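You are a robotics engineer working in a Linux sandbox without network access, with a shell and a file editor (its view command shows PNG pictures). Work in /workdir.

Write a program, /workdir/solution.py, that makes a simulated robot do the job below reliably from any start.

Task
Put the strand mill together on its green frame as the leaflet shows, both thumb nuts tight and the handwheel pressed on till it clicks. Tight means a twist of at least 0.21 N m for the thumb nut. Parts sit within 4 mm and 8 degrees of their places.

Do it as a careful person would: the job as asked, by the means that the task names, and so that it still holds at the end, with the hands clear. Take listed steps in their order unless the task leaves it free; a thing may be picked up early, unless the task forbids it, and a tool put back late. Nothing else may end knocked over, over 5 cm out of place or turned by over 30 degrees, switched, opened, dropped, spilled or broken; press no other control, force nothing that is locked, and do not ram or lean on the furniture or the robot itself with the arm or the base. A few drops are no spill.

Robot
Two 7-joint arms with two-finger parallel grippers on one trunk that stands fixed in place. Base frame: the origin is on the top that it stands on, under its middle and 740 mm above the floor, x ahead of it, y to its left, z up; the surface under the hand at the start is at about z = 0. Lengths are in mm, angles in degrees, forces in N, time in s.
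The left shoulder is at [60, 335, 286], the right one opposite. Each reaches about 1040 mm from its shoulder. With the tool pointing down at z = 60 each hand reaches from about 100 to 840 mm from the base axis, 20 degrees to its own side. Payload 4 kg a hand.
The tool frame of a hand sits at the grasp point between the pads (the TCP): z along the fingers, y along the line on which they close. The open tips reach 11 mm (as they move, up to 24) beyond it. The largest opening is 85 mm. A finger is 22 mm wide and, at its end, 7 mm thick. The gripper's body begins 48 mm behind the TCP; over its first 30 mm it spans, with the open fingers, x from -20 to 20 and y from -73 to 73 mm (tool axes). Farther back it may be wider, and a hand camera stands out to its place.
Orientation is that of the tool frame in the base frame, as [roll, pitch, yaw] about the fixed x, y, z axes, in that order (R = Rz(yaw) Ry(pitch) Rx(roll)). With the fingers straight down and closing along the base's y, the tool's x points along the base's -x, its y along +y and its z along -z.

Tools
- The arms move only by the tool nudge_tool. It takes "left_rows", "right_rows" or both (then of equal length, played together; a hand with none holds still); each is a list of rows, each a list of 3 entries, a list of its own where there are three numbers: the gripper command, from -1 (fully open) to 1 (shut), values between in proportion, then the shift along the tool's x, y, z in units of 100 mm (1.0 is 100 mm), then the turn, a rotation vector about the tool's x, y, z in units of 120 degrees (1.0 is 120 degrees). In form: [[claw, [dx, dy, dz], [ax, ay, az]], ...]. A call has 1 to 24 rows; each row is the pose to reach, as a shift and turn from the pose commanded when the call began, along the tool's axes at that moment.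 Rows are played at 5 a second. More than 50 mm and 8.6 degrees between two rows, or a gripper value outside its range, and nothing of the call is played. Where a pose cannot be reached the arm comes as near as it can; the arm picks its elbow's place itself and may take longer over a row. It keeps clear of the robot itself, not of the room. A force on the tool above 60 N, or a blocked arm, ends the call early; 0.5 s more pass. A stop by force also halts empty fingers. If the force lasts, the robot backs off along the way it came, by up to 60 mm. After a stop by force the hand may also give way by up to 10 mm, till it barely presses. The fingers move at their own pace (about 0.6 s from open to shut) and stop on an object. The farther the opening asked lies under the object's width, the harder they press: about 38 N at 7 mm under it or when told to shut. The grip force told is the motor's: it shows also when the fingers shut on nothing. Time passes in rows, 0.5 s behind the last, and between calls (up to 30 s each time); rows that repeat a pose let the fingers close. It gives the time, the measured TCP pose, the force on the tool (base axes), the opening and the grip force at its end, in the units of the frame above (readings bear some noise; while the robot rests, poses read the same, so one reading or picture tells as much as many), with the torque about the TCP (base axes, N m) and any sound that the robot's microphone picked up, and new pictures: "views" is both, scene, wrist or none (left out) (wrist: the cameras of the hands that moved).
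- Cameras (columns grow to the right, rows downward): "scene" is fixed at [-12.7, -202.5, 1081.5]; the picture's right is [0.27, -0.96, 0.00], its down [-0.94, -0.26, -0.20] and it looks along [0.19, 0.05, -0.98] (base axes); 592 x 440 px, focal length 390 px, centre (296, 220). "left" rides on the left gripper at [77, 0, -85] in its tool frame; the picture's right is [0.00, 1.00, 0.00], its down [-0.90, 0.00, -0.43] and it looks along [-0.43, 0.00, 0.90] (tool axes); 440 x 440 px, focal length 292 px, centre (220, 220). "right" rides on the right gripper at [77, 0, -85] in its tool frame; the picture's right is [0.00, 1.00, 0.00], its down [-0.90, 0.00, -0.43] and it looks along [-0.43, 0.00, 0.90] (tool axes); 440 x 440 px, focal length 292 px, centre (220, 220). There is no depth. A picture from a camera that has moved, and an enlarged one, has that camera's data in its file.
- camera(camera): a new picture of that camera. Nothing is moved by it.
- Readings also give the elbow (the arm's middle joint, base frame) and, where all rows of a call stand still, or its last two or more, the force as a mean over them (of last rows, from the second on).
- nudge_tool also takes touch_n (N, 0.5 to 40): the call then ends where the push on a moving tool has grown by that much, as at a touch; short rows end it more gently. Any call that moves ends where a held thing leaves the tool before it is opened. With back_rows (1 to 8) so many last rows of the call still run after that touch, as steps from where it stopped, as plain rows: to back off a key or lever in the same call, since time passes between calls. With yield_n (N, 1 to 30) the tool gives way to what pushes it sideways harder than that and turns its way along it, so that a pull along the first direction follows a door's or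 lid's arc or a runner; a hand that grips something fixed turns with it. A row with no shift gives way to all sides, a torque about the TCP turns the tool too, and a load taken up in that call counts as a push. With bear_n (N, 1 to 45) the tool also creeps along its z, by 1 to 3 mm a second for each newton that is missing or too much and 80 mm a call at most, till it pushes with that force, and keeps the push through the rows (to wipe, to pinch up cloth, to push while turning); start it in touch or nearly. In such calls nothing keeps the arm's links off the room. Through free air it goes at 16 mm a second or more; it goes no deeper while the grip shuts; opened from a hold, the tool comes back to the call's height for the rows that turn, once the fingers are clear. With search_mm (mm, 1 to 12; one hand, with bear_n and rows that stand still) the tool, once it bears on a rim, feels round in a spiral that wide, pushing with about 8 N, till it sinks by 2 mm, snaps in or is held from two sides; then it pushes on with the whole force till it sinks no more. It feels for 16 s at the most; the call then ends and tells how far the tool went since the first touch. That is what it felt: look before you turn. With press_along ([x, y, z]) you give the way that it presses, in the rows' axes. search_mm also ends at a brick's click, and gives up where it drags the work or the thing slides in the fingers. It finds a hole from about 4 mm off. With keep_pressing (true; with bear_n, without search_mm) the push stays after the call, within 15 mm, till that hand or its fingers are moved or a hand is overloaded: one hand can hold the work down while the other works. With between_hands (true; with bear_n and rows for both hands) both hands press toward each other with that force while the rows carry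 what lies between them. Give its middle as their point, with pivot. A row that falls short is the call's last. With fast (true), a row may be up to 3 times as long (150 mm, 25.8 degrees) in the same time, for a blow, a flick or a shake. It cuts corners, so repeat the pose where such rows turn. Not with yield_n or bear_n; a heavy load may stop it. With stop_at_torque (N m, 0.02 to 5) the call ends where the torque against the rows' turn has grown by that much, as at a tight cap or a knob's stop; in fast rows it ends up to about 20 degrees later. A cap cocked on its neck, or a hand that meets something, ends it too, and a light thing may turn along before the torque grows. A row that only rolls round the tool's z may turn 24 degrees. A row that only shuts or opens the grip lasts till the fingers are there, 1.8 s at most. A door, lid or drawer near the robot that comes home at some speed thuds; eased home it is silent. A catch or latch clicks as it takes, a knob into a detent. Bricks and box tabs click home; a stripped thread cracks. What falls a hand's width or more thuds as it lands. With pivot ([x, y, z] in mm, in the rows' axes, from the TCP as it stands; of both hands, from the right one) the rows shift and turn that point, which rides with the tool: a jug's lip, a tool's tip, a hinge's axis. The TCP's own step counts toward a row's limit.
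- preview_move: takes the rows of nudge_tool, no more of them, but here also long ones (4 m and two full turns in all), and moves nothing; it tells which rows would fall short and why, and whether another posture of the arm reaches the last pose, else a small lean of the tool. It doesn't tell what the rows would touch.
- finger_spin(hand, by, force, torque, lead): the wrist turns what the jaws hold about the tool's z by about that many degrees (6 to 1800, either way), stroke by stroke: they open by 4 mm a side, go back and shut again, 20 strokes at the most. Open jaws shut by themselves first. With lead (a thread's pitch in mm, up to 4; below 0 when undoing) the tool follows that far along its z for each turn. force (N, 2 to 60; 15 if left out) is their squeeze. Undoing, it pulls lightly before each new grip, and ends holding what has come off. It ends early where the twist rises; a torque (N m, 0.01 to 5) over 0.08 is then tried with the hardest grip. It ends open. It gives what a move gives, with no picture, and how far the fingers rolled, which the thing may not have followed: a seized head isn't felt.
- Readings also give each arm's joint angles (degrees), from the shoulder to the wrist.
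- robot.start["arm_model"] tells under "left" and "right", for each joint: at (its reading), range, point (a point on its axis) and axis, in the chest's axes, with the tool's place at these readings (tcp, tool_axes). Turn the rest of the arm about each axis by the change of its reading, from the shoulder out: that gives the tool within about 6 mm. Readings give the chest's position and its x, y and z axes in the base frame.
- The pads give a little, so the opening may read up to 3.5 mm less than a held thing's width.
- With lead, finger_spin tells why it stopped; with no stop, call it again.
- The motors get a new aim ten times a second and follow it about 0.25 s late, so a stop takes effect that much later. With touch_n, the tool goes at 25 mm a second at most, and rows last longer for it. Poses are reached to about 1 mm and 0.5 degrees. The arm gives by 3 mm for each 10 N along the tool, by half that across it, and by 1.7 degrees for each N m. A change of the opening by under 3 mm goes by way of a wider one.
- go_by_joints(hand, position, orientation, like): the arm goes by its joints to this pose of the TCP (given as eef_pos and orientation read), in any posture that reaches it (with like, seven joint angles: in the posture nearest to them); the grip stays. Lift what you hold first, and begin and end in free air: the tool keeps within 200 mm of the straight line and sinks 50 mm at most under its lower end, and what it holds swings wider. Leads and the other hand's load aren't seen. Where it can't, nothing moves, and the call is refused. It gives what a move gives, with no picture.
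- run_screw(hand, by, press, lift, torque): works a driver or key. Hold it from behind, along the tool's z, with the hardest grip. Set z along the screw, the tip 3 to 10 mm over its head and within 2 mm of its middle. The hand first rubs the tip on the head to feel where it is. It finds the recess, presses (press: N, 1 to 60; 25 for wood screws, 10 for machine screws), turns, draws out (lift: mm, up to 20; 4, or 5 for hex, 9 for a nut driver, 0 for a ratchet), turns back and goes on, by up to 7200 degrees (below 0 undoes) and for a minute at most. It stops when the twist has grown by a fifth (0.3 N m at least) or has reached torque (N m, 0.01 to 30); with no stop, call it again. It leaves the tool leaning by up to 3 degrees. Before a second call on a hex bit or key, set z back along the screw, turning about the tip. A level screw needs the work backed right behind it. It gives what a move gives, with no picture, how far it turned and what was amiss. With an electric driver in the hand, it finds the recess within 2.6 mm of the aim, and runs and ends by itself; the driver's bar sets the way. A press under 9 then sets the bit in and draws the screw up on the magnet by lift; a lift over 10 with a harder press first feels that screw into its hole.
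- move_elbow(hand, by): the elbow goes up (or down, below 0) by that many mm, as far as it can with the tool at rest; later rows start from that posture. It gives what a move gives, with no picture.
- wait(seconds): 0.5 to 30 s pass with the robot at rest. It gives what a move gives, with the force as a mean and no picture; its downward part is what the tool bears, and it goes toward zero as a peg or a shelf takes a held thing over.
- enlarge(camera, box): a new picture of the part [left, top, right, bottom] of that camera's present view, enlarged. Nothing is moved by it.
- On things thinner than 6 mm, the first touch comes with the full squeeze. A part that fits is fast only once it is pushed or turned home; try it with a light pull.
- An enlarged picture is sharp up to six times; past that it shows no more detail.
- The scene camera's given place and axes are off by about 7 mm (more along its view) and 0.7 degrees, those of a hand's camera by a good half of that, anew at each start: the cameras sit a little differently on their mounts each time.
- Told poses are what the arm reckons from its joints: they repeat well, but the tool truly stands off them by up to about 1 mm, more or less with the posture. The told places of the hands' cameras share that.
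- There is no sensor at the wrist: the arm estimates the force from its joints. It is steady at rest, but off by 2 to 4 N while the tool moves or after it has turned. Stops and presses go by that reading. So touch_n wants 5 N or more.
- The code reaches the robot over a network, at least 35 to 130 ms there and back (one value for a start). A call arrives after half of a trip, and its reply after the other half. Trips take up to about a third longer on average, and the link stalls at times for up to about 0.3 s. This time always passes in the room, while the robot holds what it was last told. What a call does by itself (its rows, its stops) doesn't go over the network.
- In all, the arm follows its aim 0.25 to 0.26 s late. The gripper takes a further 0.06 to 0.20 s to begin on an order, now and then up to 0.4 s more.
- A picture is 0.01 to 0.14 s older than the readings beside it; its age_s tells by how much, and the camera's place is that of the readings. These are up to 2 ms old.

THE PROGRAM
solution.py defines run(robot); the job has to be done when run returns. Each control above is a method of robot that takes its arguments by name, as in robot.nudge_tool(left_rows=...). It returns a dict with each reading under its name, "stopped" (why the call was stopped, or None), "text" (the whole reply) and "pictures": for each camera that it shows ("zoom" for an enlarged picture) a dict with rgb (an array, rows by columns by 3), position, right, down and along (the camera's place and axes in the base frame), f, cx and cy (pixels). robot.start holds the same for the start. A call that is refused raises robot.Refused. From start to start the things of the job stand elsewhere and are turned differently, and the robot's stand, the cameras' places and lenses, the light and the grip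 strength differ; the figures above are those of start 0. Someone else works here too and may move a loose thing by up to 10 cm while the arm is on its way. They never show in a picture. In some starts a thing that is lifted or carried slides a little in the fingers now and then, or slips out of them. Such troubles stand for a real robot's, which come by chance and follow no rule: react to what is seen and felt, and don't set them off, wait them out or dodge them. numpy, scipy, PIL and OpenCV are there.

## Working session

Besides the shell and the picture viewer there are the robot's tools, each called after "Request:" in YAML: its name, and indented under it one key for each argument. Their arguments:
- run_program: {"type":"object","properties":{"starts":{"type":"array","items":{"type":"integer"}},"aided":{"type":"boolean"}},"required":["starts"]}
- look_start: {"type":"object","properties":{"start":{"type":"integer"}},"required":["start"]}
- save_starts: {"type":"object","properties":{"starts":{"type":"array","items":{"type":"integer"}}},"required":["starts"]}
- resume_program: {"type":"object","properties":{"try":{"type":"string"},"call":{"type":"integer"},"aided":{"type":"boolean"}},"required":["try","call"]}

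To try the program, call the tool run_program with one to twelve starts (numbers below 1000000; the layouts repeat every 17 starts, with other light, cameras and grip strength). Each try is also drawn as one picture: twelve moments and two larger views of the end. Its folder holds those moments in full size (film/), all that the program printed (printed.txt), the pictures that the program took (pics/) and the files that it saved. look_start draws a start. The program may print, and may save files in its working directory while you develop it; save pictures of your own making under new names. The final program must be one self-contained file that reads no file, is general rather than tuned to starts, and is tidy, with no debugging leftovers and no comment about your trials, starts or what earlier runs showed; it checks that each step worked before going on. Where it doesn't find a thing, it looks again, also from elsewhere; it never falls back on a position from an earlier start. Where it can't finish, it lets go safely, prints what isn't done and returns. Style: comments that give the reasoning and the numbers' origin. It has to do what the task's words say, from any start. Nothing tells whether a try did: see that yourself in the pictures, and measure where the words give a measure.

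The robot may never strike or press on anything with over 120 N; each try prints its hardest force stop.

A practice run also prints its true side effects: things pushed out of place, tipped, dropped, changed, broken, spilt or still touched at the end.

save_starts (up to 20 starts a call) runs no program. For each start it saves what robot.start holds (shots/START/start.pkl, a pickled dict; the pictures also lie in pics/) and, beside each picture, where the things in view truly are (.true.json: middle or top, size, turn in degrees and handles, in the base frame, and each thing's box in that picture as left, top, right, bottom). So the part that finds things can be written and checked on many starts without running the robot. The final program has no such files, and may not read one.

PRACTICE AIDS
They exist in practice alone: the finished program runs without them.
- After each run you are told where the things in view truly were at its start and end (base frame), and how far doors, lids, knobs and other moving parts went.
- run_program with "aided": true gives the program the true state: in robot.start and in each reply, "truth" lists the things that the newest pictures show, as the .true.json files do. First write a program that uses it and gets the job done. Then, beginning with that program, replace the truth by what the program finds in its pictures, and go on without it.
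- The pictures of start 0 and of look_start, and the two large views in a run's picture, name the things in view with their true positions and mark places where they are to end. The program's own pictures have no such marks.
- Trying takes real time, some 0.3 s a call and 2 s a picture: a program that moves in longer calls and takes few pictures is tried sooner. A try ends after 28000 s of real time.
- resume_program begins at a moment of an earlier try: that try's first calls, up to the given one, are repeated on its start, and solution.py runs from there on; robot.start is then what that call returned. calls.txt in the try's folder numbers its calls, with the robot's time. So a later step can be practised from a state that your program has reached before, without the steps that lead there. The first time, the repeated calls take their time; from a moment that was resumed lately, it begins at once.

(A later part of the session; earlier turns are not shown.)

```bash
cd /workdir && cat src/40_arm.py
```

```text
# ---------------------------------------------------------------------------
# The arms.
# ---------------------------------------------------------------------------

class Trouble(Exception):
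    """A step did not go as planned; it may be tried again."""


FULL_OPENING = 85.0
PARKED = np.array([-60.0, 5, 0, 92, 0, 83, 0])      # hand 350 mm up, out to the arm's own side
LINK_RADIUS = 50.0
CAMERA = shift(77, 0, -85) @ turn(Z, 90) @ turn(X, -25.5)     # where a hand's camera is meant to sit, in tool axes
# The robot's mast: foot, neck, bracket and the pole that leans back by 10 degrees.
MAST = [rod((0, 0, 0), (0, 0, 52), 53), cuboid((-38, 38), (-36, 36), (50, 115)),
        cuboid((-145, 60), (-28, 28), (108, 142)), rod((-15, 0, 140), (-165, 0, 1000), 22)]


def tip_reach(width):
    """How far the fingertips reach beyond the TCP: they swing on 57 mm links, from 11 to 24 mm."""
    return np.sqrt(57.0 ** 2 - (width / 2 - 6) ** 2) - 32.9


@functools.lru_cache(None)
def hand_solids(width):
    """The gripper with its camera at this opening, in tool axes."""
    tip, inner = tip_reach(width), width / 2
    solids = [cuboid((-13, 13), (-22, 22), (-70, -47)), cuboid((-13, 13), (-44, 44), (-100, -62)),
              rod((0, 0, -97), (0, 0, -200), 41), cuboid((-59, -33), (-20, 20), (-123, -79)),
              Solid((15, 18, 14), shift(85, 0, -99) @ turn(Y, -26)), cuboid((35, 85), (-45, 45), (-162, -112))]
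    for side in (-1, 1):
        solids += [cuboid((-11, 11), (side * inner, side * (inner + 7.5)), (tip - 38, tip)),
                   cuboid((-8, 8), (side * (inner + 7), side * (inner + 13.5)), (tip - 38, tip - 5)),
                   cuboid((-19.5, 19.5), (side * 7, side * 20), (-88, -57))]
        knuckle, elbow = (0, side * (inner + 8), tip - 36), (0, side * (inner + 31), tip - 46)
        for a, b, half_x in (((0, side * 13, -77), knuckle, 17), (knuckle, elbow, 13), (elbow, (0, side * 65, tip - 92), 13)):
            a, b = np.array(a), np.array(b)
            solids.append(Solid((half_x, 7, np.linalg.norm(b - a) / 2 + 6), pose_of((a + b) / 2, axes_along(b - a, X))))
    return solids


@functools.lru_cache(None)
def hand_skin(width):
    """Points on the hand; close enough near the fingers that no 8 mm post slips between them."""
    return np.vstack([s.skin(8.0 if s.pose[2, 3] > -75 else 20.0) for s in hand_solids(width)])


def pointing_down(yaw):
    """Tool axes with the fingers straight down and the camera out towards this heading."""
    return axes_along(-Z, spin(Z, yaw) @ X)


class Chain:
    """The kinematics of one arm, from the robot's own arm model wound back to zero readings."""

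    def __init__(self, model, chest):
        pose, points, axes = chest, [], []
        for axis, point, reading in zip(model["axis"], np.array(model["point"]), model["at"]):
            axis = unit(np.array(axis))
            points.append(apply(pose, point))
            axes.append(pose[:3, :3] @ axis)
            pose = pose @ pose_of(point) @ turn(axis, -reading) @ pose_of(-point)
        self.points, self.axes = np.array(points), np.array(axes)
        self.tool = pose @ pose_of(model["tcp"], Rotation.from_matrix(np.transpose(model["tool_axes"])).as_matrix())
        self.low, self.high = np.transpose(model["range"])
        self.shoulder = np.r_[self.points[0, :2], self.points[1, 2]]

    def forward(self, joints):
        """For each row of joint angles: the joints' points and axes, and the tool's pose."""
        joints = np.atleast_2d(joints)
        poses, points, axes = np.tile(np.eye(4), (len(joints), 1, 1)), [], []
        for point, axis, angles in zip(self.points, self.axes, joints.T):
            points.append(poses[:, :3, :3] @ point + poses[:, :3, 3])
            axes.append(poses[:, :3, :3] @ axis)
            poses[:, :3, :3] = poses[:, :3, :3] @ spin(axis, angles)
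            poses[:, :3, 3] = points[-1] - poses[:, :3, :3] @ point
        return np.stack(points, 1), np.stack(axes, 1), poses @ self.tool

    def follow(self, joints, target):
        """The nearest postures that put the tool at the target, and which of them got there."""
        for _ in range(4):
            points, axes, tool = self.forward(joints)
            # 300 mm of shift weigh as much as a radian of turn.
            miss = np.hstack([(target[:3, 3] - tool[:, :3, 3]) / 300,
                              Rotation.from_matrix(target[:3, :3] @ tool[:, :3, :3].swapaxes(1, 2)).as_rotvec()])
            rates = np.concatenate([np.cross(axes, tool[:, None, :3, 3] - points) / 300, axes], 2)
            step = rates @ np.linalg.solve(rates.swapaxes(1, 2) @ rates + 1e-4 * np.eye(6), miss[..., None])
            joints = joints + np.degrees(step[..., 0])
        return joints, np.linalg.norm(miss, axis=1) < 1 / 300

    def spare(self, joints):
        """Degrees left to the nearer end of each joint."""
        return np.minimum(joints - self.low, self.high - joints)

    def postures(self, target):
        """Elbow-up postures for a tool pose, with the elbow swung to either side and the wrist either way over."""
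        upper, fore, hand = np.diff(np.r_[self.points[[1, 3, 5], 2], self.tool[2, 3]])
        wrist = target[:3, 3] - hand * target[:3, 2] - self.shoulder
        span = np.linalg.norm(wrist)
        if not 235 < span < upper + fore - 8:     # the elbow folds to 145 degrees, and is kept from stretching
            return np.zeros((0, 7))
        axes = axes_along(wrist, Z)
        lift = np.degrees(np.arccos((upper ** 2 + span ** 2 - fore ** 2) / (2 * upper * span)))
        elbow = spin(Z, np.arange(-48, 49, 12)) @ spin(Y, lift) @ Z @ axes.T

        def bearings(v):
            return np.degrees(np.arctan2(v[:, 1], v[:, 0])), np.degrees(np.arccos(np.clip(v[:, 2], -1, 1)))

        q1, q2 = bearings(elbow)
        arm = spin(Z, q1) @ spin(Y, q2)
        q3, q4 = bearings(np.einsum("nij,ni->nj", arm, (wrist - upper * elbow) / fore))
        rest = (arm @ spin(Z, q3) @ spin(Y, q4)).swapaxes(1, 2) @ target[:3, :3] @ self.tool[:3, :3].T
        q5, q6 = bearings(rest[:, :, 2])
        joints = np.column_stack([q1, q2, q3, q4, q5, q6, bearings(rest[:, 2] * [-1, 1, 1])[0]])
        back = np.abs(q3) > 90      # an elbow behind the shoulder is reached by leaning back, not by turning round
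        joints[back] = joints[back] * [1, -1, 1, 1, 1, 1, 1] + [180, 0, 180, 0, 0, 0, 0]
        joints = np.vstack([joints, joints * [1, 1, 1, 1, 1, -1, 1] + [0, 0, 0, 0, 180, 0, 180]])
        joints, there = self.follow((joints * np.sign(self.axes.sum(1)) + 180) % 360 - 180, target)
        return joints[there & (self.spare(joints).min(1) > 2)]

    def links(self, joints):
        """Points along the middle of the arm, from half way up the upper arm to the hand's root."""
        shoulder, elbow, wrist, flange = self.forward(joints)[0][0, [1, 3, 5, 6]]
        return np.vstack([np.linspace((shoulder + elbow) / 2, elbow, 5), np.linspace(elbow, wrist, 8),
                          np.linspace(wrist, (wrist + 2 * flange) / 3, 4)])


class Arm:
    """One arm with its gripper and camera. Poses given to it are those of the tool in the base frame."""

    def __init__(self, robot, name, readings):
        self.robot, self.name, self.readings = robot, name, readings
        chest = pose_of(readings["chest position"], Rotation.from_matrix(np.transpose(readings["chest axes"])).as_matrix())
        self.chain = Chain(readings["arm_model"][name], chest)
        self.focal_length, self.picture_size = readings["pictures"][name]["f"], len(readings["pictures"][name]["rgb"])
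        self.mount = np.eye(4)      # how the camera truly sits, against what is told
        self.aim = self.pose        # rows count from the commanded pose, so that is kept track of
        self.hover = self.aim[:3, 3]    # where the last joint move ended, in free air
        self.heard = ""
        self.opening = FULL_OPENING
        self.held = None            # the part in the fingers ...
        self.hold = None            # ... its pose in tool axes ...
        self.pinch = None           # ... and the opening at which the fingers stopped on it

    def read(self, what):
        return np.array(self.readings[f"{self.name}_{what}"], float)

    @property
    def pose(self):
        return pose_of(self.read("eef_pos"), Rotation.from_euler("xyz", self.read("orientation"), degrees=True).as_matrix())

    @property
    def joints(self):
        return self.read("joint angles")

    @property
    def width(self):
        return float(self.read("grip_width"))

    def is_holding(self):
        return self.held is not None and self.width > 5

    def column(self):
        """The arm's fixed foot, up to over the shoulder."""
        return rod(self.chain.shoulder * [1, 1, 0], self.chain.shoulder + 50 * Z, LINK_RADIUS)

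    def solids(self, joints):
        """The whole arm in a posture: foot, three links and a drum round the hand."""
        points, _, tool = self.chain.forward(joints)
        points = points[0, [1, 3, 5, 6]]
        links = [rod(a - 40 * unit(b - a), b + 40 * unit(b - a), LINK_RADIUS) for a, b in zip(points, points[1:])]
        return [self.column(), *links, rod((0, 0, 25), (0, 0, -170), 100).at(tool[0])]

    def call(self, control, **arguments):
        """Use one of the robot's controls, and note what it reads and hears. Gives the reply."""
        try:
            reply = getattr(self.robot, control)(**arguments)
        except self.robot.Refused as refusal:
            raise Trouble(f"{control} was refused: {refusal}") from None
        self.readings.update(reply)
        self.heard += str(reply.get("heard", ""))
        return reply

    def play(self, targets, **options):
        """One row for each target pose. Gives the robot's reply."""
        steps = [inverse(self.aim) @ target for target in targets]
        claw = 1 - 2 * self.opening / FULL_OPENING
        rows = [[claw, (step[:3, 3] / 100).tolist(), (rotvec(step) / 120).tolist()] for step in steps]
        reply = self.call("nudge_tool", **{f"{self.name}_rows": rows}, **options)
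        self.settle(None if reply["stopped"] or "bear_n" in options else targets[-1])
        return reply

    def settle(self, target):
        """Reckon the commanded pose, which is not told. Joints that stick leave the measured one up to 1 mm off it."""
        self.aim = self.pose if target is None or gap(self.pose, target)[0] > 1.6 else between(target, self.pose, 0.4)

    def slide(self, target, step=25.0, **options):
        """Go straight to the target by so many mm a row. Gives the reason if it stopped on the way."""
        distance, angle = gap(self.aim, target)
        count = int(np.ceil(max(distance / step, angle / 6, 1)))
        targets = [between(self.aim, target, (k + 1) / count) for k in range(count)]
        for first in range(0, count, 24):
            stopped = self.play(targets[first:first + 24], **options)["stopped"]
            if stopped:
                return stopped
        return None

    def swing(self, joints):
        """Go by the joints to this posture. Gives the reason if it stopped on the way."""
        target = self.chain.forward(joints)[2][0]
        orientation = Rotation.from_matrix(target[:3, :3]).as_euler("xyz", degrees=True)
        stopped = self.call("go_by_joints", hand=self.name, position=target[:3, 3].tolist(),
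                            orientation=orientation.tolist(), like=joints.tolist())["stopped"]
        self.settle(None if stopped else target)
        self.hover = self.aim[:3, 3]
        return stopped

    def push(self, along, force, rows=8, **options):
        """Creep along a direction till the tool presses with this force."""
        self.play([self.aim] * rows, bear_n=force, press_along=(along @ self.aim[:3, :3]).tolist(), **options)

    def withdraw(self):
        """Go back up to where the hand came down from."""
        if self.hover[2] > self.aim[2, 3] + 2:
            self.slide(pose_of(self.hover, self.aim[:3, :3]), 10)

    def has_clicked(self):
        """Whether the handwheel's catch has been heard to snap in, and not to pop out since."""
        return max(self.heard.rfind("snap"), self.heard.rfind("click")) > self.heard.rfind("pop")

    def twirl(self, angle, torque):
        """Turn a nut between the fingers, which end open. Tells whether it took this torque."""
        limit = {"torque": torque} if torque else {}
        reply = self.call("finger_spin", hand=self.name, by=angle, lead=float(np.sign(angle)) * THREAD_PITCH, **limit)
        self.settle(None)
        self.opening = self.width
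        return "torque asked" in (reply["stopped"] or "")

    def open_to(self, width):
        self.opening = float(np.clip(width, 0, FULL_OPENING))
        self.play([self.aim] * 2)

    def look(self, point=None, size=None):
        """A picture by the hand's camera; enlarged to so many mm round a point if one is given."""
        side = self.picture_size
        half = side / 2
        if point is not None:
            local = apply(inverse(self.pose @ CAMERA @ self.mount), point)
            scale = self.focal_length / max(local[2], 30)
            half = np.clip(scale * size / 2, side / 12, half)       # sharp up to six times
        if half < side / 2:
            middle = np.clip(side / 2 + scale * local[:2], half, side - half)
            reply = self.call("enlarge", camera=self.name, box=[int(round(v)) for v in (*(middle - half), *(middle + half))])
        else:
            reply = self.call("camera", camera=self.name)
        # The camera's place is taken from the tool's, so that what is seen and what is commanded share one error.
        fingers = [s.at(self.pose) for s in hand_solids(round(self.width)) if s.pose[2, 3] > -85]
        return View(reply["pictures"]["zoom" if half < side / 2 else self.name], self.pose @ CAMERA, self.mount, fingers)

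    def eyeing(self, point, distance, yaw, lean):
        """The tool pose that has the camera look at a point from this heading, leaning so far from upright."""
        out = spin(Z, yaw) @ X
        along = spin(np.cross(Z, out), lean) @ -Z
        right = pointing_down(yaw)[:, 1]
        return pose_of(point - distance * along, axes_along(along, right)) @ inverse(CAMERA)
```

```bash
cd /workdir && cat src/50_bench.py
```

```text
# ---------------------------------------------------------------------------
# The bench: what stands where, and how the arms get about in it.
# ---------------------------------------------------------------------------

BLOCK_BOARD, ROLLER_BOARD = (190, 200), (200, 220)
TRAVEL_MARGIN = 14.0    # mm kept from everything in joint moves, whose path is known less well
# Camera stations as (x, y, lean): the table in front, then from a slant the strip by the mast.
STATIONS = {"left": [(300, 450, 0), (300, 130, 0), (70, 160, 24)], "right": [(300, -400, 0), (300, -110, 0), (70, -160, 24)]}
MORE_STATIONS = {"left": [(430, 330, -12), (100, 540, 24), (200, 200, 20), (420, 60, -12)],
                 "right": [(430, -300, -12), (180, 0, 25), (100, -520, 24), (250, 150, -10)]}


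class Part:
    """One loose or fitted part. Its pose is None while it is lost."""

    def __init__(self, kind):
        self.kind, self.pose, self.fitted = kind, None, False
        self.trail = None   # the point near which it was lost
        self.tried = []     # (arm, tool pose) of the carries that were begun but not finished

    def lose(self, near):
        self.pose, self.fitted, self.trail = None, False, near

    @property
    def centre(self):
        return apply(self.pose, self.kind.middle)

    def solids(self):
        return self.kind.shape.at(self.pose)


class Bench:
    def __init__(self, robot):
        readings = dict(robot.start)
        self.arms = [Arm(robot, name, readings) for name in ("left", "right")]
        self.parts = [Part(kind) for kind in KINDS for _ in range(kind.count)]
        self.frame = None
        self.boards, self.cradles, self.clutter = [], [], []
        self.bare = None    # mm of bare wood round each cell of the map
        # Till the leaflet is seen, the whole back of the table counts as taken up to its height.
        self.backdrop = [cuboid((430, 900), (-1500, 1500), (0, 270))]

    def other(self, arm):
        return self.arms[arm is self.arms[0]]

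    def lying(self, without=None):
        held = [arm.held for arm in self.arms]
        return [part for part in self.parts if part.pose is not None and part is not without and part not in held]

    def mill(self, without=None):
        """The solids of the frame and of all parts that are not in a hand."""
        frame = [] if self.frame is None else FRAME.at(self.frame)
        return frame + [solid for part in self.lying(without) for solid in part.solids()]

    def obstacles(self, arm, without=None, more=()):
        """All that an arm must keep off, each grown by how well its place is known."""
        other = self.other(arm)
        robot = [s.grown(4) for s in MAST] + [s.grown(10) for s in (arm.column(), *other.solids(PARKED))]
        things = [cuboid((-500, 1000), (-1500, 1500), (-200, 0)), *self.mill(without), *more]
        return Obstacles(robot + [s.grown(1.5) for s in things] + [s.grown(2) for s in self.boards + self.cradles] +
                         [s.grown(8) for s in self.backdrop + self.clutter])

    # -- getting about ------------------------------------------------------

    def clearance(self, arm, joints, obstacles):
        tool = arm.chain.forward(joints)[2][0]
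        points = hand_skin(round(arm.width))
        if arm.held:
            points = np.vstack([points, apply(arm.hold, arm.held.kind.skin)])
        return min(obstacles.clearance(apply(tool, points)), self.link_clearance(arm, joints, obstacles))

    @staticmethod
    def link_clearance(arm, joints, obstacles):
        return obstacles.clearance(arm.chain.links(joints), 2 * LINK_RADIUS) - LINK_RADIUS

    def route(self, arm, goal):
        """Postures that lead to the goal in straight joint moves clear of everything, or None."""
        obstacles, chain = self.obstacles(arm), arm.chain
        nodes = [arm.joints, goal]
        # From each end the way may lead up, or first out from under the mast or the leaflet.
        for end, first in itertools.product(nodes[:2], (Z, X, -X, Y, -Y)):
            joints = end[None]
            for way in (first, Z, Z) if first is Z else (first + Z / 2,):
                joints, there = chain.follow(joints, pose_of(70 * way) @ chain.forward(joints)[2][0])
                if there[0] and chain.spare(joints).min() > 0:
                    nodes.append(joints[0])
        nodes += [np.array([q1, 10, 0, 82, 0, 88, end[6]]) for q1 in (-50, -15, 20, 55) for end in nodes[:2]]
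        rooms = [min(self.clearance(arm, node, obstacles) - 1, TRAVEL_MARGIN) for node in nodes[:2]]
        rooms += [TRAVEL_MARGIN] * (len(nodes) - 2)

        def is_clear(i, j):
            # An end may be closer to things than the margin; the way must then draw off from there.
            count = int(np.abs((nodes[j] - nodes[i]) * [1, 1, 1, 1, 0.6, 0.6, 0.3]).max() / 2.5) + 2
            return all(self.clearance(arm, joints, obstacles) > min(TRAVEL_MARGIN, rooms[i] + 2 * k, rooms[j] + 2 * (count - k))
                       for k, joints in enumerate(np.linspace(nodes[i], nodes[j], count + 1)))

        queue, done = [(0.0, [0])], set()
        while queue:
            cost, path = heapq.heappop(queue)
            if path[-1] in done or len(path) > 1 and not is_clear(*path[-2:]):
                continue
            if path[-1] == 1:
                return [nodes[i] for i in path[1:]]
            done.add(path[-1])
            for j in set(range(len(nodes))) - done:
                longer = [nodes[i] for i in (*path, j, 1)]
                heapq.heappush(queue, (np.linalg.norm(np.diff(longer, axis=0), axis=1).sum() + 10 * len({*path, j, 1}), path + [j]))
        return None

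    def travel(self, arm, goal):
        """Bring an arm to a posture, with the other one parked."""
        if goal is not PARKED:
            self.park(self.other(arm))
        way = self.route(arm, goal)
        if way is None:
            raise Trouble(f"the {arm.name} arm has no clear way")
        while way:
            # The robot takes a joint move only if the tool stays near the straight line; so halve long ones.
            tools = arm.chain.forward(np.linspace(arm.joints, way[0], 9))[2][:, :3, 3]
            if (np.linalg.norm(tools - np.linspace(tools[0], tools[-1], 9), axis=1).max() > 120
                    or tools[:, 2].min() < tools[[0, -1], 2].min() - 30):
                way.insert(0, (arm.joints + way[0]) / 2)
                continue
            stopped = arm.swing(way.pop(0))
            if stopped:
                raise Trouble(stopped)

    def park(self, arm):
        if gap(arm.pose, arm.chain.forward(PARKED)[2][0])[0] > 10:
            self.travel(arm, PARKED)

    def posture_for(self, arm, poses, obstacles):
        """The easiest posture for the first of these poses from which straight moves lead through the rest.

        Gives (strain, joints), or None. Straight moves fall short at a joint's end and go astray
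        where the wrist is stretched out, so both count as strain.
        """
        chain = arm.chain
        joints = chain.postures(poses[-1])
        strain = np.zeros(len(joints))
        way = [poses[-1]]
        for a, b in zip(poses[::-1], poses[-2::-1]):
            count = int(gap(a, b)[0] / 60) + 1
            way += [between(a, b, (k + 1) / count) for k in range(count)]
        for pose in way:
            if not len(joints):
                return None
            joints, there = chain.follow(joints, pose)
            spare = chain.spare(joints)
            strain = np.maximum(strain, np.maximum(0, [15, 15, 15, 8, 25, 15, 30] - spare).sum(1)
                                + np.maximum(0, 15 - np.abs(joints[:, 5])))
            keep = there & (spare > [5, 5, 5, 2, 8, 4, 8]).all(1)
            joints, strain = joints[keep], strain[keep]
        if not len(joints):
            return None
        elbows = chain.forward(joints)[0][:, 3, 2]
        strain += (elbows.max() - elbows) / 10 + np.maximum(0, np.abs(joints[:, 4]) - 90) / 6
        for k in np.argsort(strain + np.abs(joints - arm.joints).max(1) / 40):
            if min(self.link_clearance(arm, q, obstacles) for q in (joints[k], chain.follow(joints[[k]], poses[-1])[0][0])) > 0:
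                return strain[k], joints[k]
        return None

    def view_from(self, arm, poses):
        """Bring the open hand to the first of these poses that it can take. Tells whether it did."""
        obstacles = self.obstacles(arm)
        for pose in poses:
            posture = self.posture_for(arm, [pose], obstacles)
            if posture and obstacles.clearance(apply(pose, hand_skin(round(arm.width)))) > TRAVEL_MARGIN:
                try:
                    self.travel(arm, posture[1])
                    return True
                except Trouble as trouble:
                    print(f"looking from elsewhere: {trouble}")
        return False

    # -- finding things -----------------------------------------------------

    def overview(self, arm, station):
        """A wide picture from 560 mm over a station, or None if the arm cannot go there."""
        x, y, lean = station
        if not self.view_from(arm, [arm.eyeing(np.array([x, y, 0.0]), 560, yaw, lean) for yaw in (0, -30, 30)]):
            return None
        return self.wide_view(arm)

    def wide_view(self, arm):
        view = arm.look()
        view.covers += MAST + arm.solids(arm.joints)[:2] + self.other(arm).solids(PARKED)
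        return view

    def survey(self):
        """Find the frame, the leaflet and the boards, true up the cameras, then find the parts."""
        for arm in self.arms:
            arm.slide(shift(z=max(0, 380 - arm.aim[2, 3])) @ arm.aim)
        for arm in self.arms:
            self.park(arm)
        views = []
        for stations in (STATIONS, MORE_STATIONS):
            views += [(arm, self.overview(arm, station)) for arm in self.arms for station in stations[arm.name]]
            views = [(arm, view) for arm, view in views if view]
            self.frame = Map([view for _, view in views], BOARD_TOP).find_frame()
            if self.frame is not None:
                break
        else:
            raise Trouble("the green frame was not found")
        leaflet = Map([view for _, view in views], 0).find_leaflet(self.frame)
        if leaflet is not None:
            # A tent card, 420 wide, 193 deep and 265 high; the wall is right behind it.
            self.backdrop = [Solid((45, 214, 141), leaflet @ turn(Y, 20) @ shift(45, 0, 141)),
                             cuboid((96, 193), (-214, 214), (0, 265)).at(leaflet),
                             cuboid((leaflet[0, 3] + 193, 1200), (-1500, 1500), (0, 1500))]
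        self.calibrate()
        for arm, view in views:
            view.pose = view.told @ arm.mount
        views = [view for _, view in views]
        table = Map(views, BOARD_TOP)
        for size, side in ((BLOCK_BOARD, 1), (ROLLER_BOARD, -1)):
            pose = table.find_board(size, self.frame[:3, 3] + side * 250 * Y)
            self.boards.append(Solid((size[0] / 2 + 1, size[1] / 2 + 1, BOARD_TOP - 0.5), pose))
        self.find_parts()
        self.note_cradles()
        self.note_clutter(Map(views, 0))

    def calibrate(self):
        """Each hand looks at the frame from all sides, steeply and at a slant; a wrong mount shows as a disagreement."""
        middle, frames = self.frame[:3, 3] + 45 * Z, []
        for arm in self.arms[::-1]:
            out, views = heading(middle - arm.chain.shoulder), []
            for yaw, lean in ((-140, 35), (-90, -10), (-40, 45), (0, 5), (40, 45), (90, -10), (140, 35)):
                if self.view_from(arm, [arm.eyeing(middle, 320, out + share * yaw, 25 + slant * (lean - 25))
                                        for share in (1, 0.7) for slant in (1, 0.6, 0, -0.6)]):
                    views.append(arm.look(middle, 270))
            frame, arm.mount = fit_mount(self.frame, views)
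            frames += [frame] * (len(views) > 2)
            trace("mount", arm.name, arm.mount, frame, [share_seen(FRAME, fit(FRAME, frame, [view], 1, (1, 1, 1, .1, .1, .1)), view) for view in views])
        if not frames:
            raise Trouble("no hand gets a close view of the frame")
        mean = between(frames[0], frames[-1], 0.5)
        self.frame = pose_of(mean[:3, 3] * [1, 1, 0], axes_along(Z, mean[:3, 0]))

    def lost(self):
        return [part for part in self.parts if part.pose is None]

    def handiest(self, point):
        """Both arms, first the one that suits a point better. An arm works most freely 430 mm from its shoulder."""
        return sorted(self.arms, key=lambda arm: abs(np.linalg.norm((point - arm.chain.shoulder)[:2]) - 430))

    def find_parts(self):
        """Look where parts were lost, then from station after station, till none is missing."""
        trails = [part.trail for part in self.lost() if part.trail is not None]
        visits = [(self.handiest(trail)[0], (*trail[:2], lean)) for lean in (0, 20) for trail in trails]
        visits += [(arm, station) for stations in (STATIONS, MORE_STATIONS) for arm in self.arms for station in stations[arm.name]]
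        for arm, station in visits:
            if self.lost() and (view := self.overview(arm, station)):
                self.search(arm, view)

    def search(self, arm, view):
        """Enlarge each patch of the view that is neither table nor a known thing, and name it if it is a part."""
        classes = colour_classes(view)
        rows, columns = np.indices(view.rgb.shape[:2])
        ground = view.on_plane(np.dstack([columns, rows]), BOARD_TOP)
        table = np.zeros(rows.shape, np.uint8)
        wood = cv2.findNonZero(cv2.erode(classes["wood"].astype(np.uint8), np.ones((7, 7))))
        if wood is None:
            return
        cv2.fillConvexPoly(table, cv2.convexHull(wood), 1)
        # Parts are laid out within an arm's length of the frame; steeper than 40 degrees, they show well.
        open_ = (table > 0) & ~(classes["wood"] | classes["green"]) & ~silhouette(view, view.covers + self.backdrop[:2], 3)
        open_ &= ~silhouette(view, [solid for solid in FRAME.at(self.frame) if solid.is_round], 1)
        tried = []
        while self.lost():
            mask = open_ & ~silhouette(view, [solid for part in self.lying() for solid in part.solids()], 4)
            mask = cv2.morphologyEx(mask.astype(np.uint8), cv2.MORPH_CLOSE, np.ones((3, 3)))
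            count, labels = cv2.connectedComponents(cv2.morphologyEx(mask, cv2.MORPH_OPEN, np.ones((3, 3))))
            for label in range(1, count):
                centre, sides, _ = cv2.minAreaRect(ground[labels == label][:, :2].astype(np.float32))
                point, length = np.array([*centre, BOARD_TOP]), max(sides)
                kinds = [kind for kind in KINDS if any(part.kind is kind for part in self.lost())
                         and kind.radius * 0.9 < length < 2 * kind.radius + 70 and min(sides) > 11
                         and np.any([classes[name][labels == label] for name in kind.colours], 0).mean() > 0.35]
                if (not kinds or any(np.linalg.norm(point - old) < 6 for old in tried)
                        or angle_between(view.eye - point, Z) > 38 or np.linalg.norm(point - self.frame[:3, 3]) > 560):
                    continue
                tried.append(point)
                size = max(length, 2 * max(kind.radius for kind in kinds)) + 45
                close = arm.look(point, size)
                close.covers = view.covers
                found = identify(close, point, 0.8 * BOARD_TOP, kinds, max(20, length / 3), self.mill())
                trace("search", point, sides, [k.name for k in kinds], found and (found[0].name, found[1]), view=close, found=found)
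                if found and all(np.linalg.norm(part.centre - apply(found[1], found[0].middle)) > 14 for part in self.lying()):
                    next(part for part in self.lost() if part.kind is found[0]).pose = found[0].tidied(found[1])
                    break
            else:
                return

    def review(self, arm, view):
        """Check in a wide view that the loose parts still lie where they did, and look for any that do not."""
        classes, hidden = colour_classes(view), silhouette(view, view.covers, 3)
        for part in self.lying():
            if not part.fitted and view.shows(apply(part.pose, part.kind.skin), self.mill(part)).mean() > 0.7:
                inside = silhouette(view, part.solids()) & ~hidden
                if inside.any() and (classes["wood"] | classes["green"])[inside].mean() > 0.7:
                    trace("gone", part.kind.name, part.pose, view=view, found=(part.kind, part.pose))
                    part.lose(part.centre)
        self.search(arm, view)

    def close_ups(self, part, count):
        """Bring a camera near a part so many times, from sides at least 25 degrees apart. Yields the arm each time.

        For a part that has just been fitted, the place from which the hand has risen serves first.
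        """
        centre, used = part.centre, []
        for arm in sorted(self.handiest(centre), key=lambda arm: np.linalg.norm(arm.pose[:3, 3] - centre) > 200):
            if part.fitted and np.linalg.norm(arm.pose[:3, 3] - centre) < 200:
                arm.open_to(FULL_OPENING)
                used.append((arm.pose @ CAMERA)[:3, 2])
                yield arm
            out = heading(centre - arm.chain.shoulder)
            poses = [arm.eyeing(centre, distance + 2 * part.kind.radius, out + yaw, lean) for distance in (190, 260, 340)
                     for yaw in (0, -45, 45, -90, 90, 135, -135) for lean in (20, -10, 5, 32, -22)]
            while len(used) < count and self.view_from(
                    arm, [pose for pose in poses if all(angle_between((pose @ CAMERA)[:3, 2], old) > 25 for old in used)]):
                used.append((arm.pose @ CAMERA)[:3, 2])
                yield arm

    def inspect(self, part):
        """Measure a loose part closely, in two views."""
        kind, centre, views = part.kind, part.centre, []
        for arm in self.close_ups(part, 2):
            if not views:
                self.review(arm, self.wide_view(arm))
                if part.pose is None or np.linalg.norm(part.centre - centre) > 20:
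                    raise Trouble(f"the {kind.name} no longer lies where it did")
            views.append(arm.look(centre, 2 * kind.radius + 50))
        if not views:
            raise Trouble(f"no camera gets near the {kind.name}")
        others, floor = self.mill(part), apply(part.pose, kind.skin)[:, 2].min()
        finds = [(identify(view, centre, floor, [kind], 20, others), view) for view in views]
        for found, view in finds:
            trace("inspect", kind.name, part.pose, found and found[1], view=view, found=found, others=others)
        finds = [(found[1], view) for found, view in finds if found]
        if not finds:
            part.lose(centre)
            raise Trouble(f"the {kind.name} no longer lies where it did")
        if gap(kind.nearest_twin(finds[-1][0], finds[0][0]), finds[0][0])[1] > 15:
            finds = [max(finds, key=lambda find: share_seen(kind.shape, *find, others))]
        part.pose = kind.tidied(triangulate(kind, *zip(*finds)))
        # The height is known better than it can be seen where the part rests on the table or on a board.
        lowest = apply(part.pose, kind.skin)[:, 2].min()
        for level in (0, BOARD_TOP):
            if abs(lowest - level) < 3:
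                part.pose = shift(z=level - lowest) @ part.pose
        trace("inspected", part.pose, lowest)

    def note_cradles(self):
        """The rollers and the wheel come in low wooden cradles, which hardly show against the board."""
        for part in self.lying():
            under = pose_of(part.pose[:3, 3] * [1, 1, 0], axes_along(Z, np.cross(part.pose[:3, 1], Z)))
            if part.kind in (SILVER, WHITE):
                self.cradles += [cuboid((-13, 13), (y - 7, y + 7), (0, 34)).at(under) for y in (-70, 70)]
            elif part.kind is WHEEL:
                self.cradles.append(cuboid((-23, 23), (-15, 15), (0, 21)).at(under))

    def note_clutter(self, table):
        """Box in whatever else stands on the table, and note where the wood is bare."""
        wood = (table.share["wood"] > 0.5).astype(np.uint8)
        top = np.zeros_like(wood)
        labels = cv2.connectedComponents(cv2.erode(wood, np.ones((7, 7))))[1]
        largest = labels == np.bincount(labels[labels > 0]).argmax()
        cv2.fillConvexPoly(top, cv2.convexHull(cv2.findNonZero(largest.astype(np.uint8))), 1)
        foreign = sum(table.share[name] for name in ("red", "brass", "black", "pale")) > 0.7
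        count, labels = cv2.connectedComponents((foreign & (top > 0)).astype(np.uint8))
        known = Obstacles(self.mill() + self.backdrop[:2] + MAST + [arm.column() for arm in self.arms])
        for label in range(1, count):
            cells = Map.GRID[labels == label]
            if len(cells) > 50 and min(known.clearance(cells[::3] + height * Z) for height in (10, 35)) > 5:
                centre, sides, yaw = cv2.minAreaRect(cells[:, :2].astype(np.float32))
                # Coloured things here are low; a large white one is another leaflet.
                tall = len(cells) > 500 and (table.share["pale"] + table.share["black"])[labels == label].mean() > 0.5
                self.clutter.append(Solid((sides[0] / 2, sides[1] / 2, 270 if tall else 50), pose_of((*centre, 0), spin(Z, yaw))))
                trace("clutter", centre, sides, tall)
        self.bare = cv2.distanceTransform(top, cv2.DIST_L2, 3) * Map.CELL
```

```bash
cd /workdir && cat src/60_grips.py
```

```text
# ---------------------------------------------------------------------------
# Choosing grips. One grip has to suit both where a part lies and where it goes.
# ---------------------------------------------------------------------------

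Grip = collections.namedtuple("Grip", "cost tool width")            # tool: its pose in the part's axes
Plan = collections.namedtuple("Plan", "arm part grip opening way")  # way: the part's poses on the way in
MAX_LEAN = 51.0     # enough to tip a part over by 90 degrees in one carry
HOVER = 100.0       # mm over a grip, where joint moves begin and end
RELEASE_GAP = 4.0   # mm by which each pad draws back to let go


@functools.lru_cache(None)
def grips_of(kind):
    """Every pinch, with the camera to either side, from every 5 degrees round it and to every depth."""
    grips = []
    for (point, closing, width), side, angle in itertools.product(kind.pinches, (1, -1), range(0, 360, 5)):
        z = spin(closing, angle) @ axes_along(closing, np.eye(3)[np.abs(closing).argmin()])[:, 0]
        axes = np.column_stack([np.cross(side * closing, z), side * closing, z])
        for bite in kind.bites:
            # Shallow grips hold less, and a part held off its middle or by its ends swivels more easily.
            cost = (kind.bites[0] - bite) / 3 + abs(point[0]) / 6 + (width > kind.pinches[0][2] + 20)
            grips.append(Grip(cost, pose_of(point + (bite - tip_reach(width)) * z, axes), width))
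    return grips


def lean_of(tool):
    return np.degrees(np.arccos(np.clip(-tool[2, 2], -1, 1)))


def backed_off(tool, by):
    """The tool raised by so much, as steeply as can be without moving along the line on which it closes."""
    return pose_of(by * axes_along(tool[:3, 1], Z)[:, 0]) @ tool


def sweep(poses, step):
    """Poses at most a step apart along straight moves through these."""
    counts = [int(gap(a, b)[0] / step) + 1 for a, b in zip(poses, poses[1:])]
    return [between(a, b, k / count) for a, b, count in zip(poses, poses[1:], counts) for k in range(count)] + poses[-1:]


def hand_fits(obstacles, tools, width, room=0):
    return all(obstacles.clearance(apply(tool, hand_skin(round(width))), room + 1.0) > room for tool in tools)


class Planner:
    """Plans the carrying of one part, among the other things as they now stand."""

    def __init__(self, bench, part):
        self.bench, self.part, self.kind = bench, part, part.kind
        self.around = {arm: bench.obstacles(arm, without=part) for arm in bench.arms}
        self.known = {}

    def taking(self, arm, tool, width):
        """(cost, opening) for coming down on a part with the tool at this pose, or None."""
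        way = sweep([tool, backed_off(tool, HOVER)], 12)
        if hand_fits(self.around[arm], way, width):
            # The wider the fingers come down, the less it matters if the part is a little off.
            for cost, spare in enumerate((9.0, 6.0, 3.5)):
                opening = min(width + 2 * spare, FULL_OPENING)
                if hand_fits(self.around[arm], way, opening):
                    posture = self.bench.posture_for(arm, [way[-1], tool], self.around[arm])
                    room = self.around[arm].clearance(apply(way[-1], hand_skin(round(opening))))
                    return posture and (cost + posture[0] / 8 + (30 - room) / 15 + self.distrust(arm, tool), opening)
        return None

    def leaving(self, arm, tools, width):
        """The cost of taking the tool in through these poses and opening it there, or None."""
        room = 3 * (self.kind is WHEEL)     # it is pushed on farther, by the roller's end play
        if not all(hand_fits(self.around[arm], tools[-1:], width + 2 * spare, room) for spare in (0, RELEASE_GAP)):
            return None
        posture = (hand_fits(self.around[arm], sweep(tools[::-1], 12), width + 2 * RELEASE_GAP)
                   and self.bench.posture_for(arm, tools, self.around[arm]))
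        return (posture[0] / 8 + self.distrust(arm, tools[-1]),) if posture else None

    def distrust(self, arm, tool):
        """A cost for repeating what has ended in a setback with this part."""
        return sum((1 + (arm is other)) * np.less(gap(tool, pose), (30, 18)).all() for other, pose in self.part.tried)

    def recall(self, check, arm, tools, width):
        key = (check.__name__, arm, (np.round(tools, 2) + 0.0).tobytes(), width)
            self.known[key] = check(arm, tools, width)

    def carry(self, pose, ways, lean):
        """The best plan to take the part from this pose and bring it in by one of the ways, or None."""
        grips = [(grip.cost + lean_of(pose @ grip.tool) / 15, grip) for grip in grips_of(self.kind)
                 if lean_of(pose @ grip.tool) < MAX_LEAN]
        options = [(cost + extra + tilt / 8, grip, way) for cost, grip in grips for extra, way in ways
                   if (tilt := lean_of(way[-1] @ grip.tool)) < lean + 0.5]
        best, best_cost = None, np.inf
        for cost, grip, way in sorted(options, key=lambda option: option[0]):
            if cost >= best_cost:
                break
            for arm in self.bench.arms:
                take = self.recall(self.taking, arm, pose @ grip.tool, grip.width)
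                leave = take and self.recall(self.leaving, arm, [step @ grip.tool for step in way], grip.width)
                if leave and cost + take[0] + leave[0] < best_cost:
                    best, best_cost = Plan(arm, self.part, grip, take[1], way), cost + take[0] + leave[0]
        trace("plan", self.kind.name, best and (best.arm.name, best.grip.tool, best.grip.width, best.opening), best_cost, len(options))
        return best

    def free_spots(self):
        """Points on the table or a board with room for the part and the hand, well apart, the best first."""
        bench, radius = self.bench, self.kind.radius
        spots = Map.GRID[::4, ::4][bench.bare[::4, ::4] > radius + 60]
        # A spot is either wholly on a board or clear of it.
        flat = Obstacles([Solid(board.half + [0, 0, 500], board.pose) for board in bench.boards]).distances(spots).min(0)
        spots = (spots + np.outer(flat < 0, BOARD_TOP * Z))[np.abs(flat) > radius + 6]
        # The mill is kept clear with the room that the wheel and its hand need on the right.
        busy = [cuboid((-65, 65), (-150, 105), (0, 130)).at(bench.frame), *bench.mill(self.part), *bench.cradles,
                *[s.grown(45) for s in MAST + [arm.column() for arm in bench.arms] + bench.backdrop + bench.clutter]]
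        room = Obstacles(busy).distances(spots + 10 * Z).min(0) - radius
        stretch = sum(np.maximum(0, np.abs(np.linalg.norm((spots - arm.chain.shoulder)[:, :2], axis=1) - 460) - 180)
                      for arm in bench.arms)
        chosen = []
        for k in np.argsort(stretch / 8 + np.linalg.norm(spots - bench.frame[:3, 3], axis=1) / 20 - np.minimum(room, 40)):
            if room[k] > 15 and all(np.linalg.norm(spots[k] - spot) > 70 for spot in chosen):
                chosen.append(spots[k])
        return chosen[:8]

    def ways_down(self, spot, rest):
        """The ways to set the part down on a spot in this rest, turned every 30 degrees."""
        height = -((self.kind.skin - self.kind.middle) @ rest[2]).min()
        poses = [pose_of(spot + height * Z - axes @ self.kind.middle, axes) for axes in spin(Z, np.arange(0, 360, 30)) @ rest]
        return [(0, [shift(z=HOVER) @ pose, pose]) for pose in poses]

    def way_aside(self, arm):
        """A way to set the part down just as this arm now holds it, or None."""
        grip = inverse(arm.hold)
        for spot in self.free_spots():
            ways = [[step @ twin for step in way] for rest in self.kind.flat_rests()
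                    for _, way in self.ways_down(spot, rest) for twin in self.kind.twins]
            for way in sorted(ways, key=lambda way: lean_of(way[-1] @ grip)):
                if lean_of(way[-1] @ grip) < MAX_LEAN and self.leaving(arm, [step @ grip for step in way], arm.pinch):
                    return way
        return None

    def stopover(self, seat):
        """A plan to set the part down where it can be taken to its seat, or at least lies more nearly right."""
        kind, ways = self.kind, seat.ways(self.bench.frame)
        spots = self.free_spots()
        for rest in sorted(kind.flat_rests(), key=lambda rest: kind.tip_over(rest, seat.place)):
            left = kind.tip_over(rest, seat.place)
            if left > max(kind.tip_over(self.part.pose, seat.place) - 20, 1):
                break
            for spot in spots:
                downs = self.ways_down(spot, rest)
                while plan := self.carry(self.part.pose, [(cost, [step @ twin for step in way])
                                                          for cost, way in downs for twin in kind.twins], MAX_LEAN):
                    if left > 1 or self.carry(plan.way[-1], ways, seat.lean):
                        return plan
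                    downs = [down for down in downs
                             if not any(np.allclose(down[1][-1] @ twin, plan.way[-1]) for twin in kind.twins)]
        return None
```

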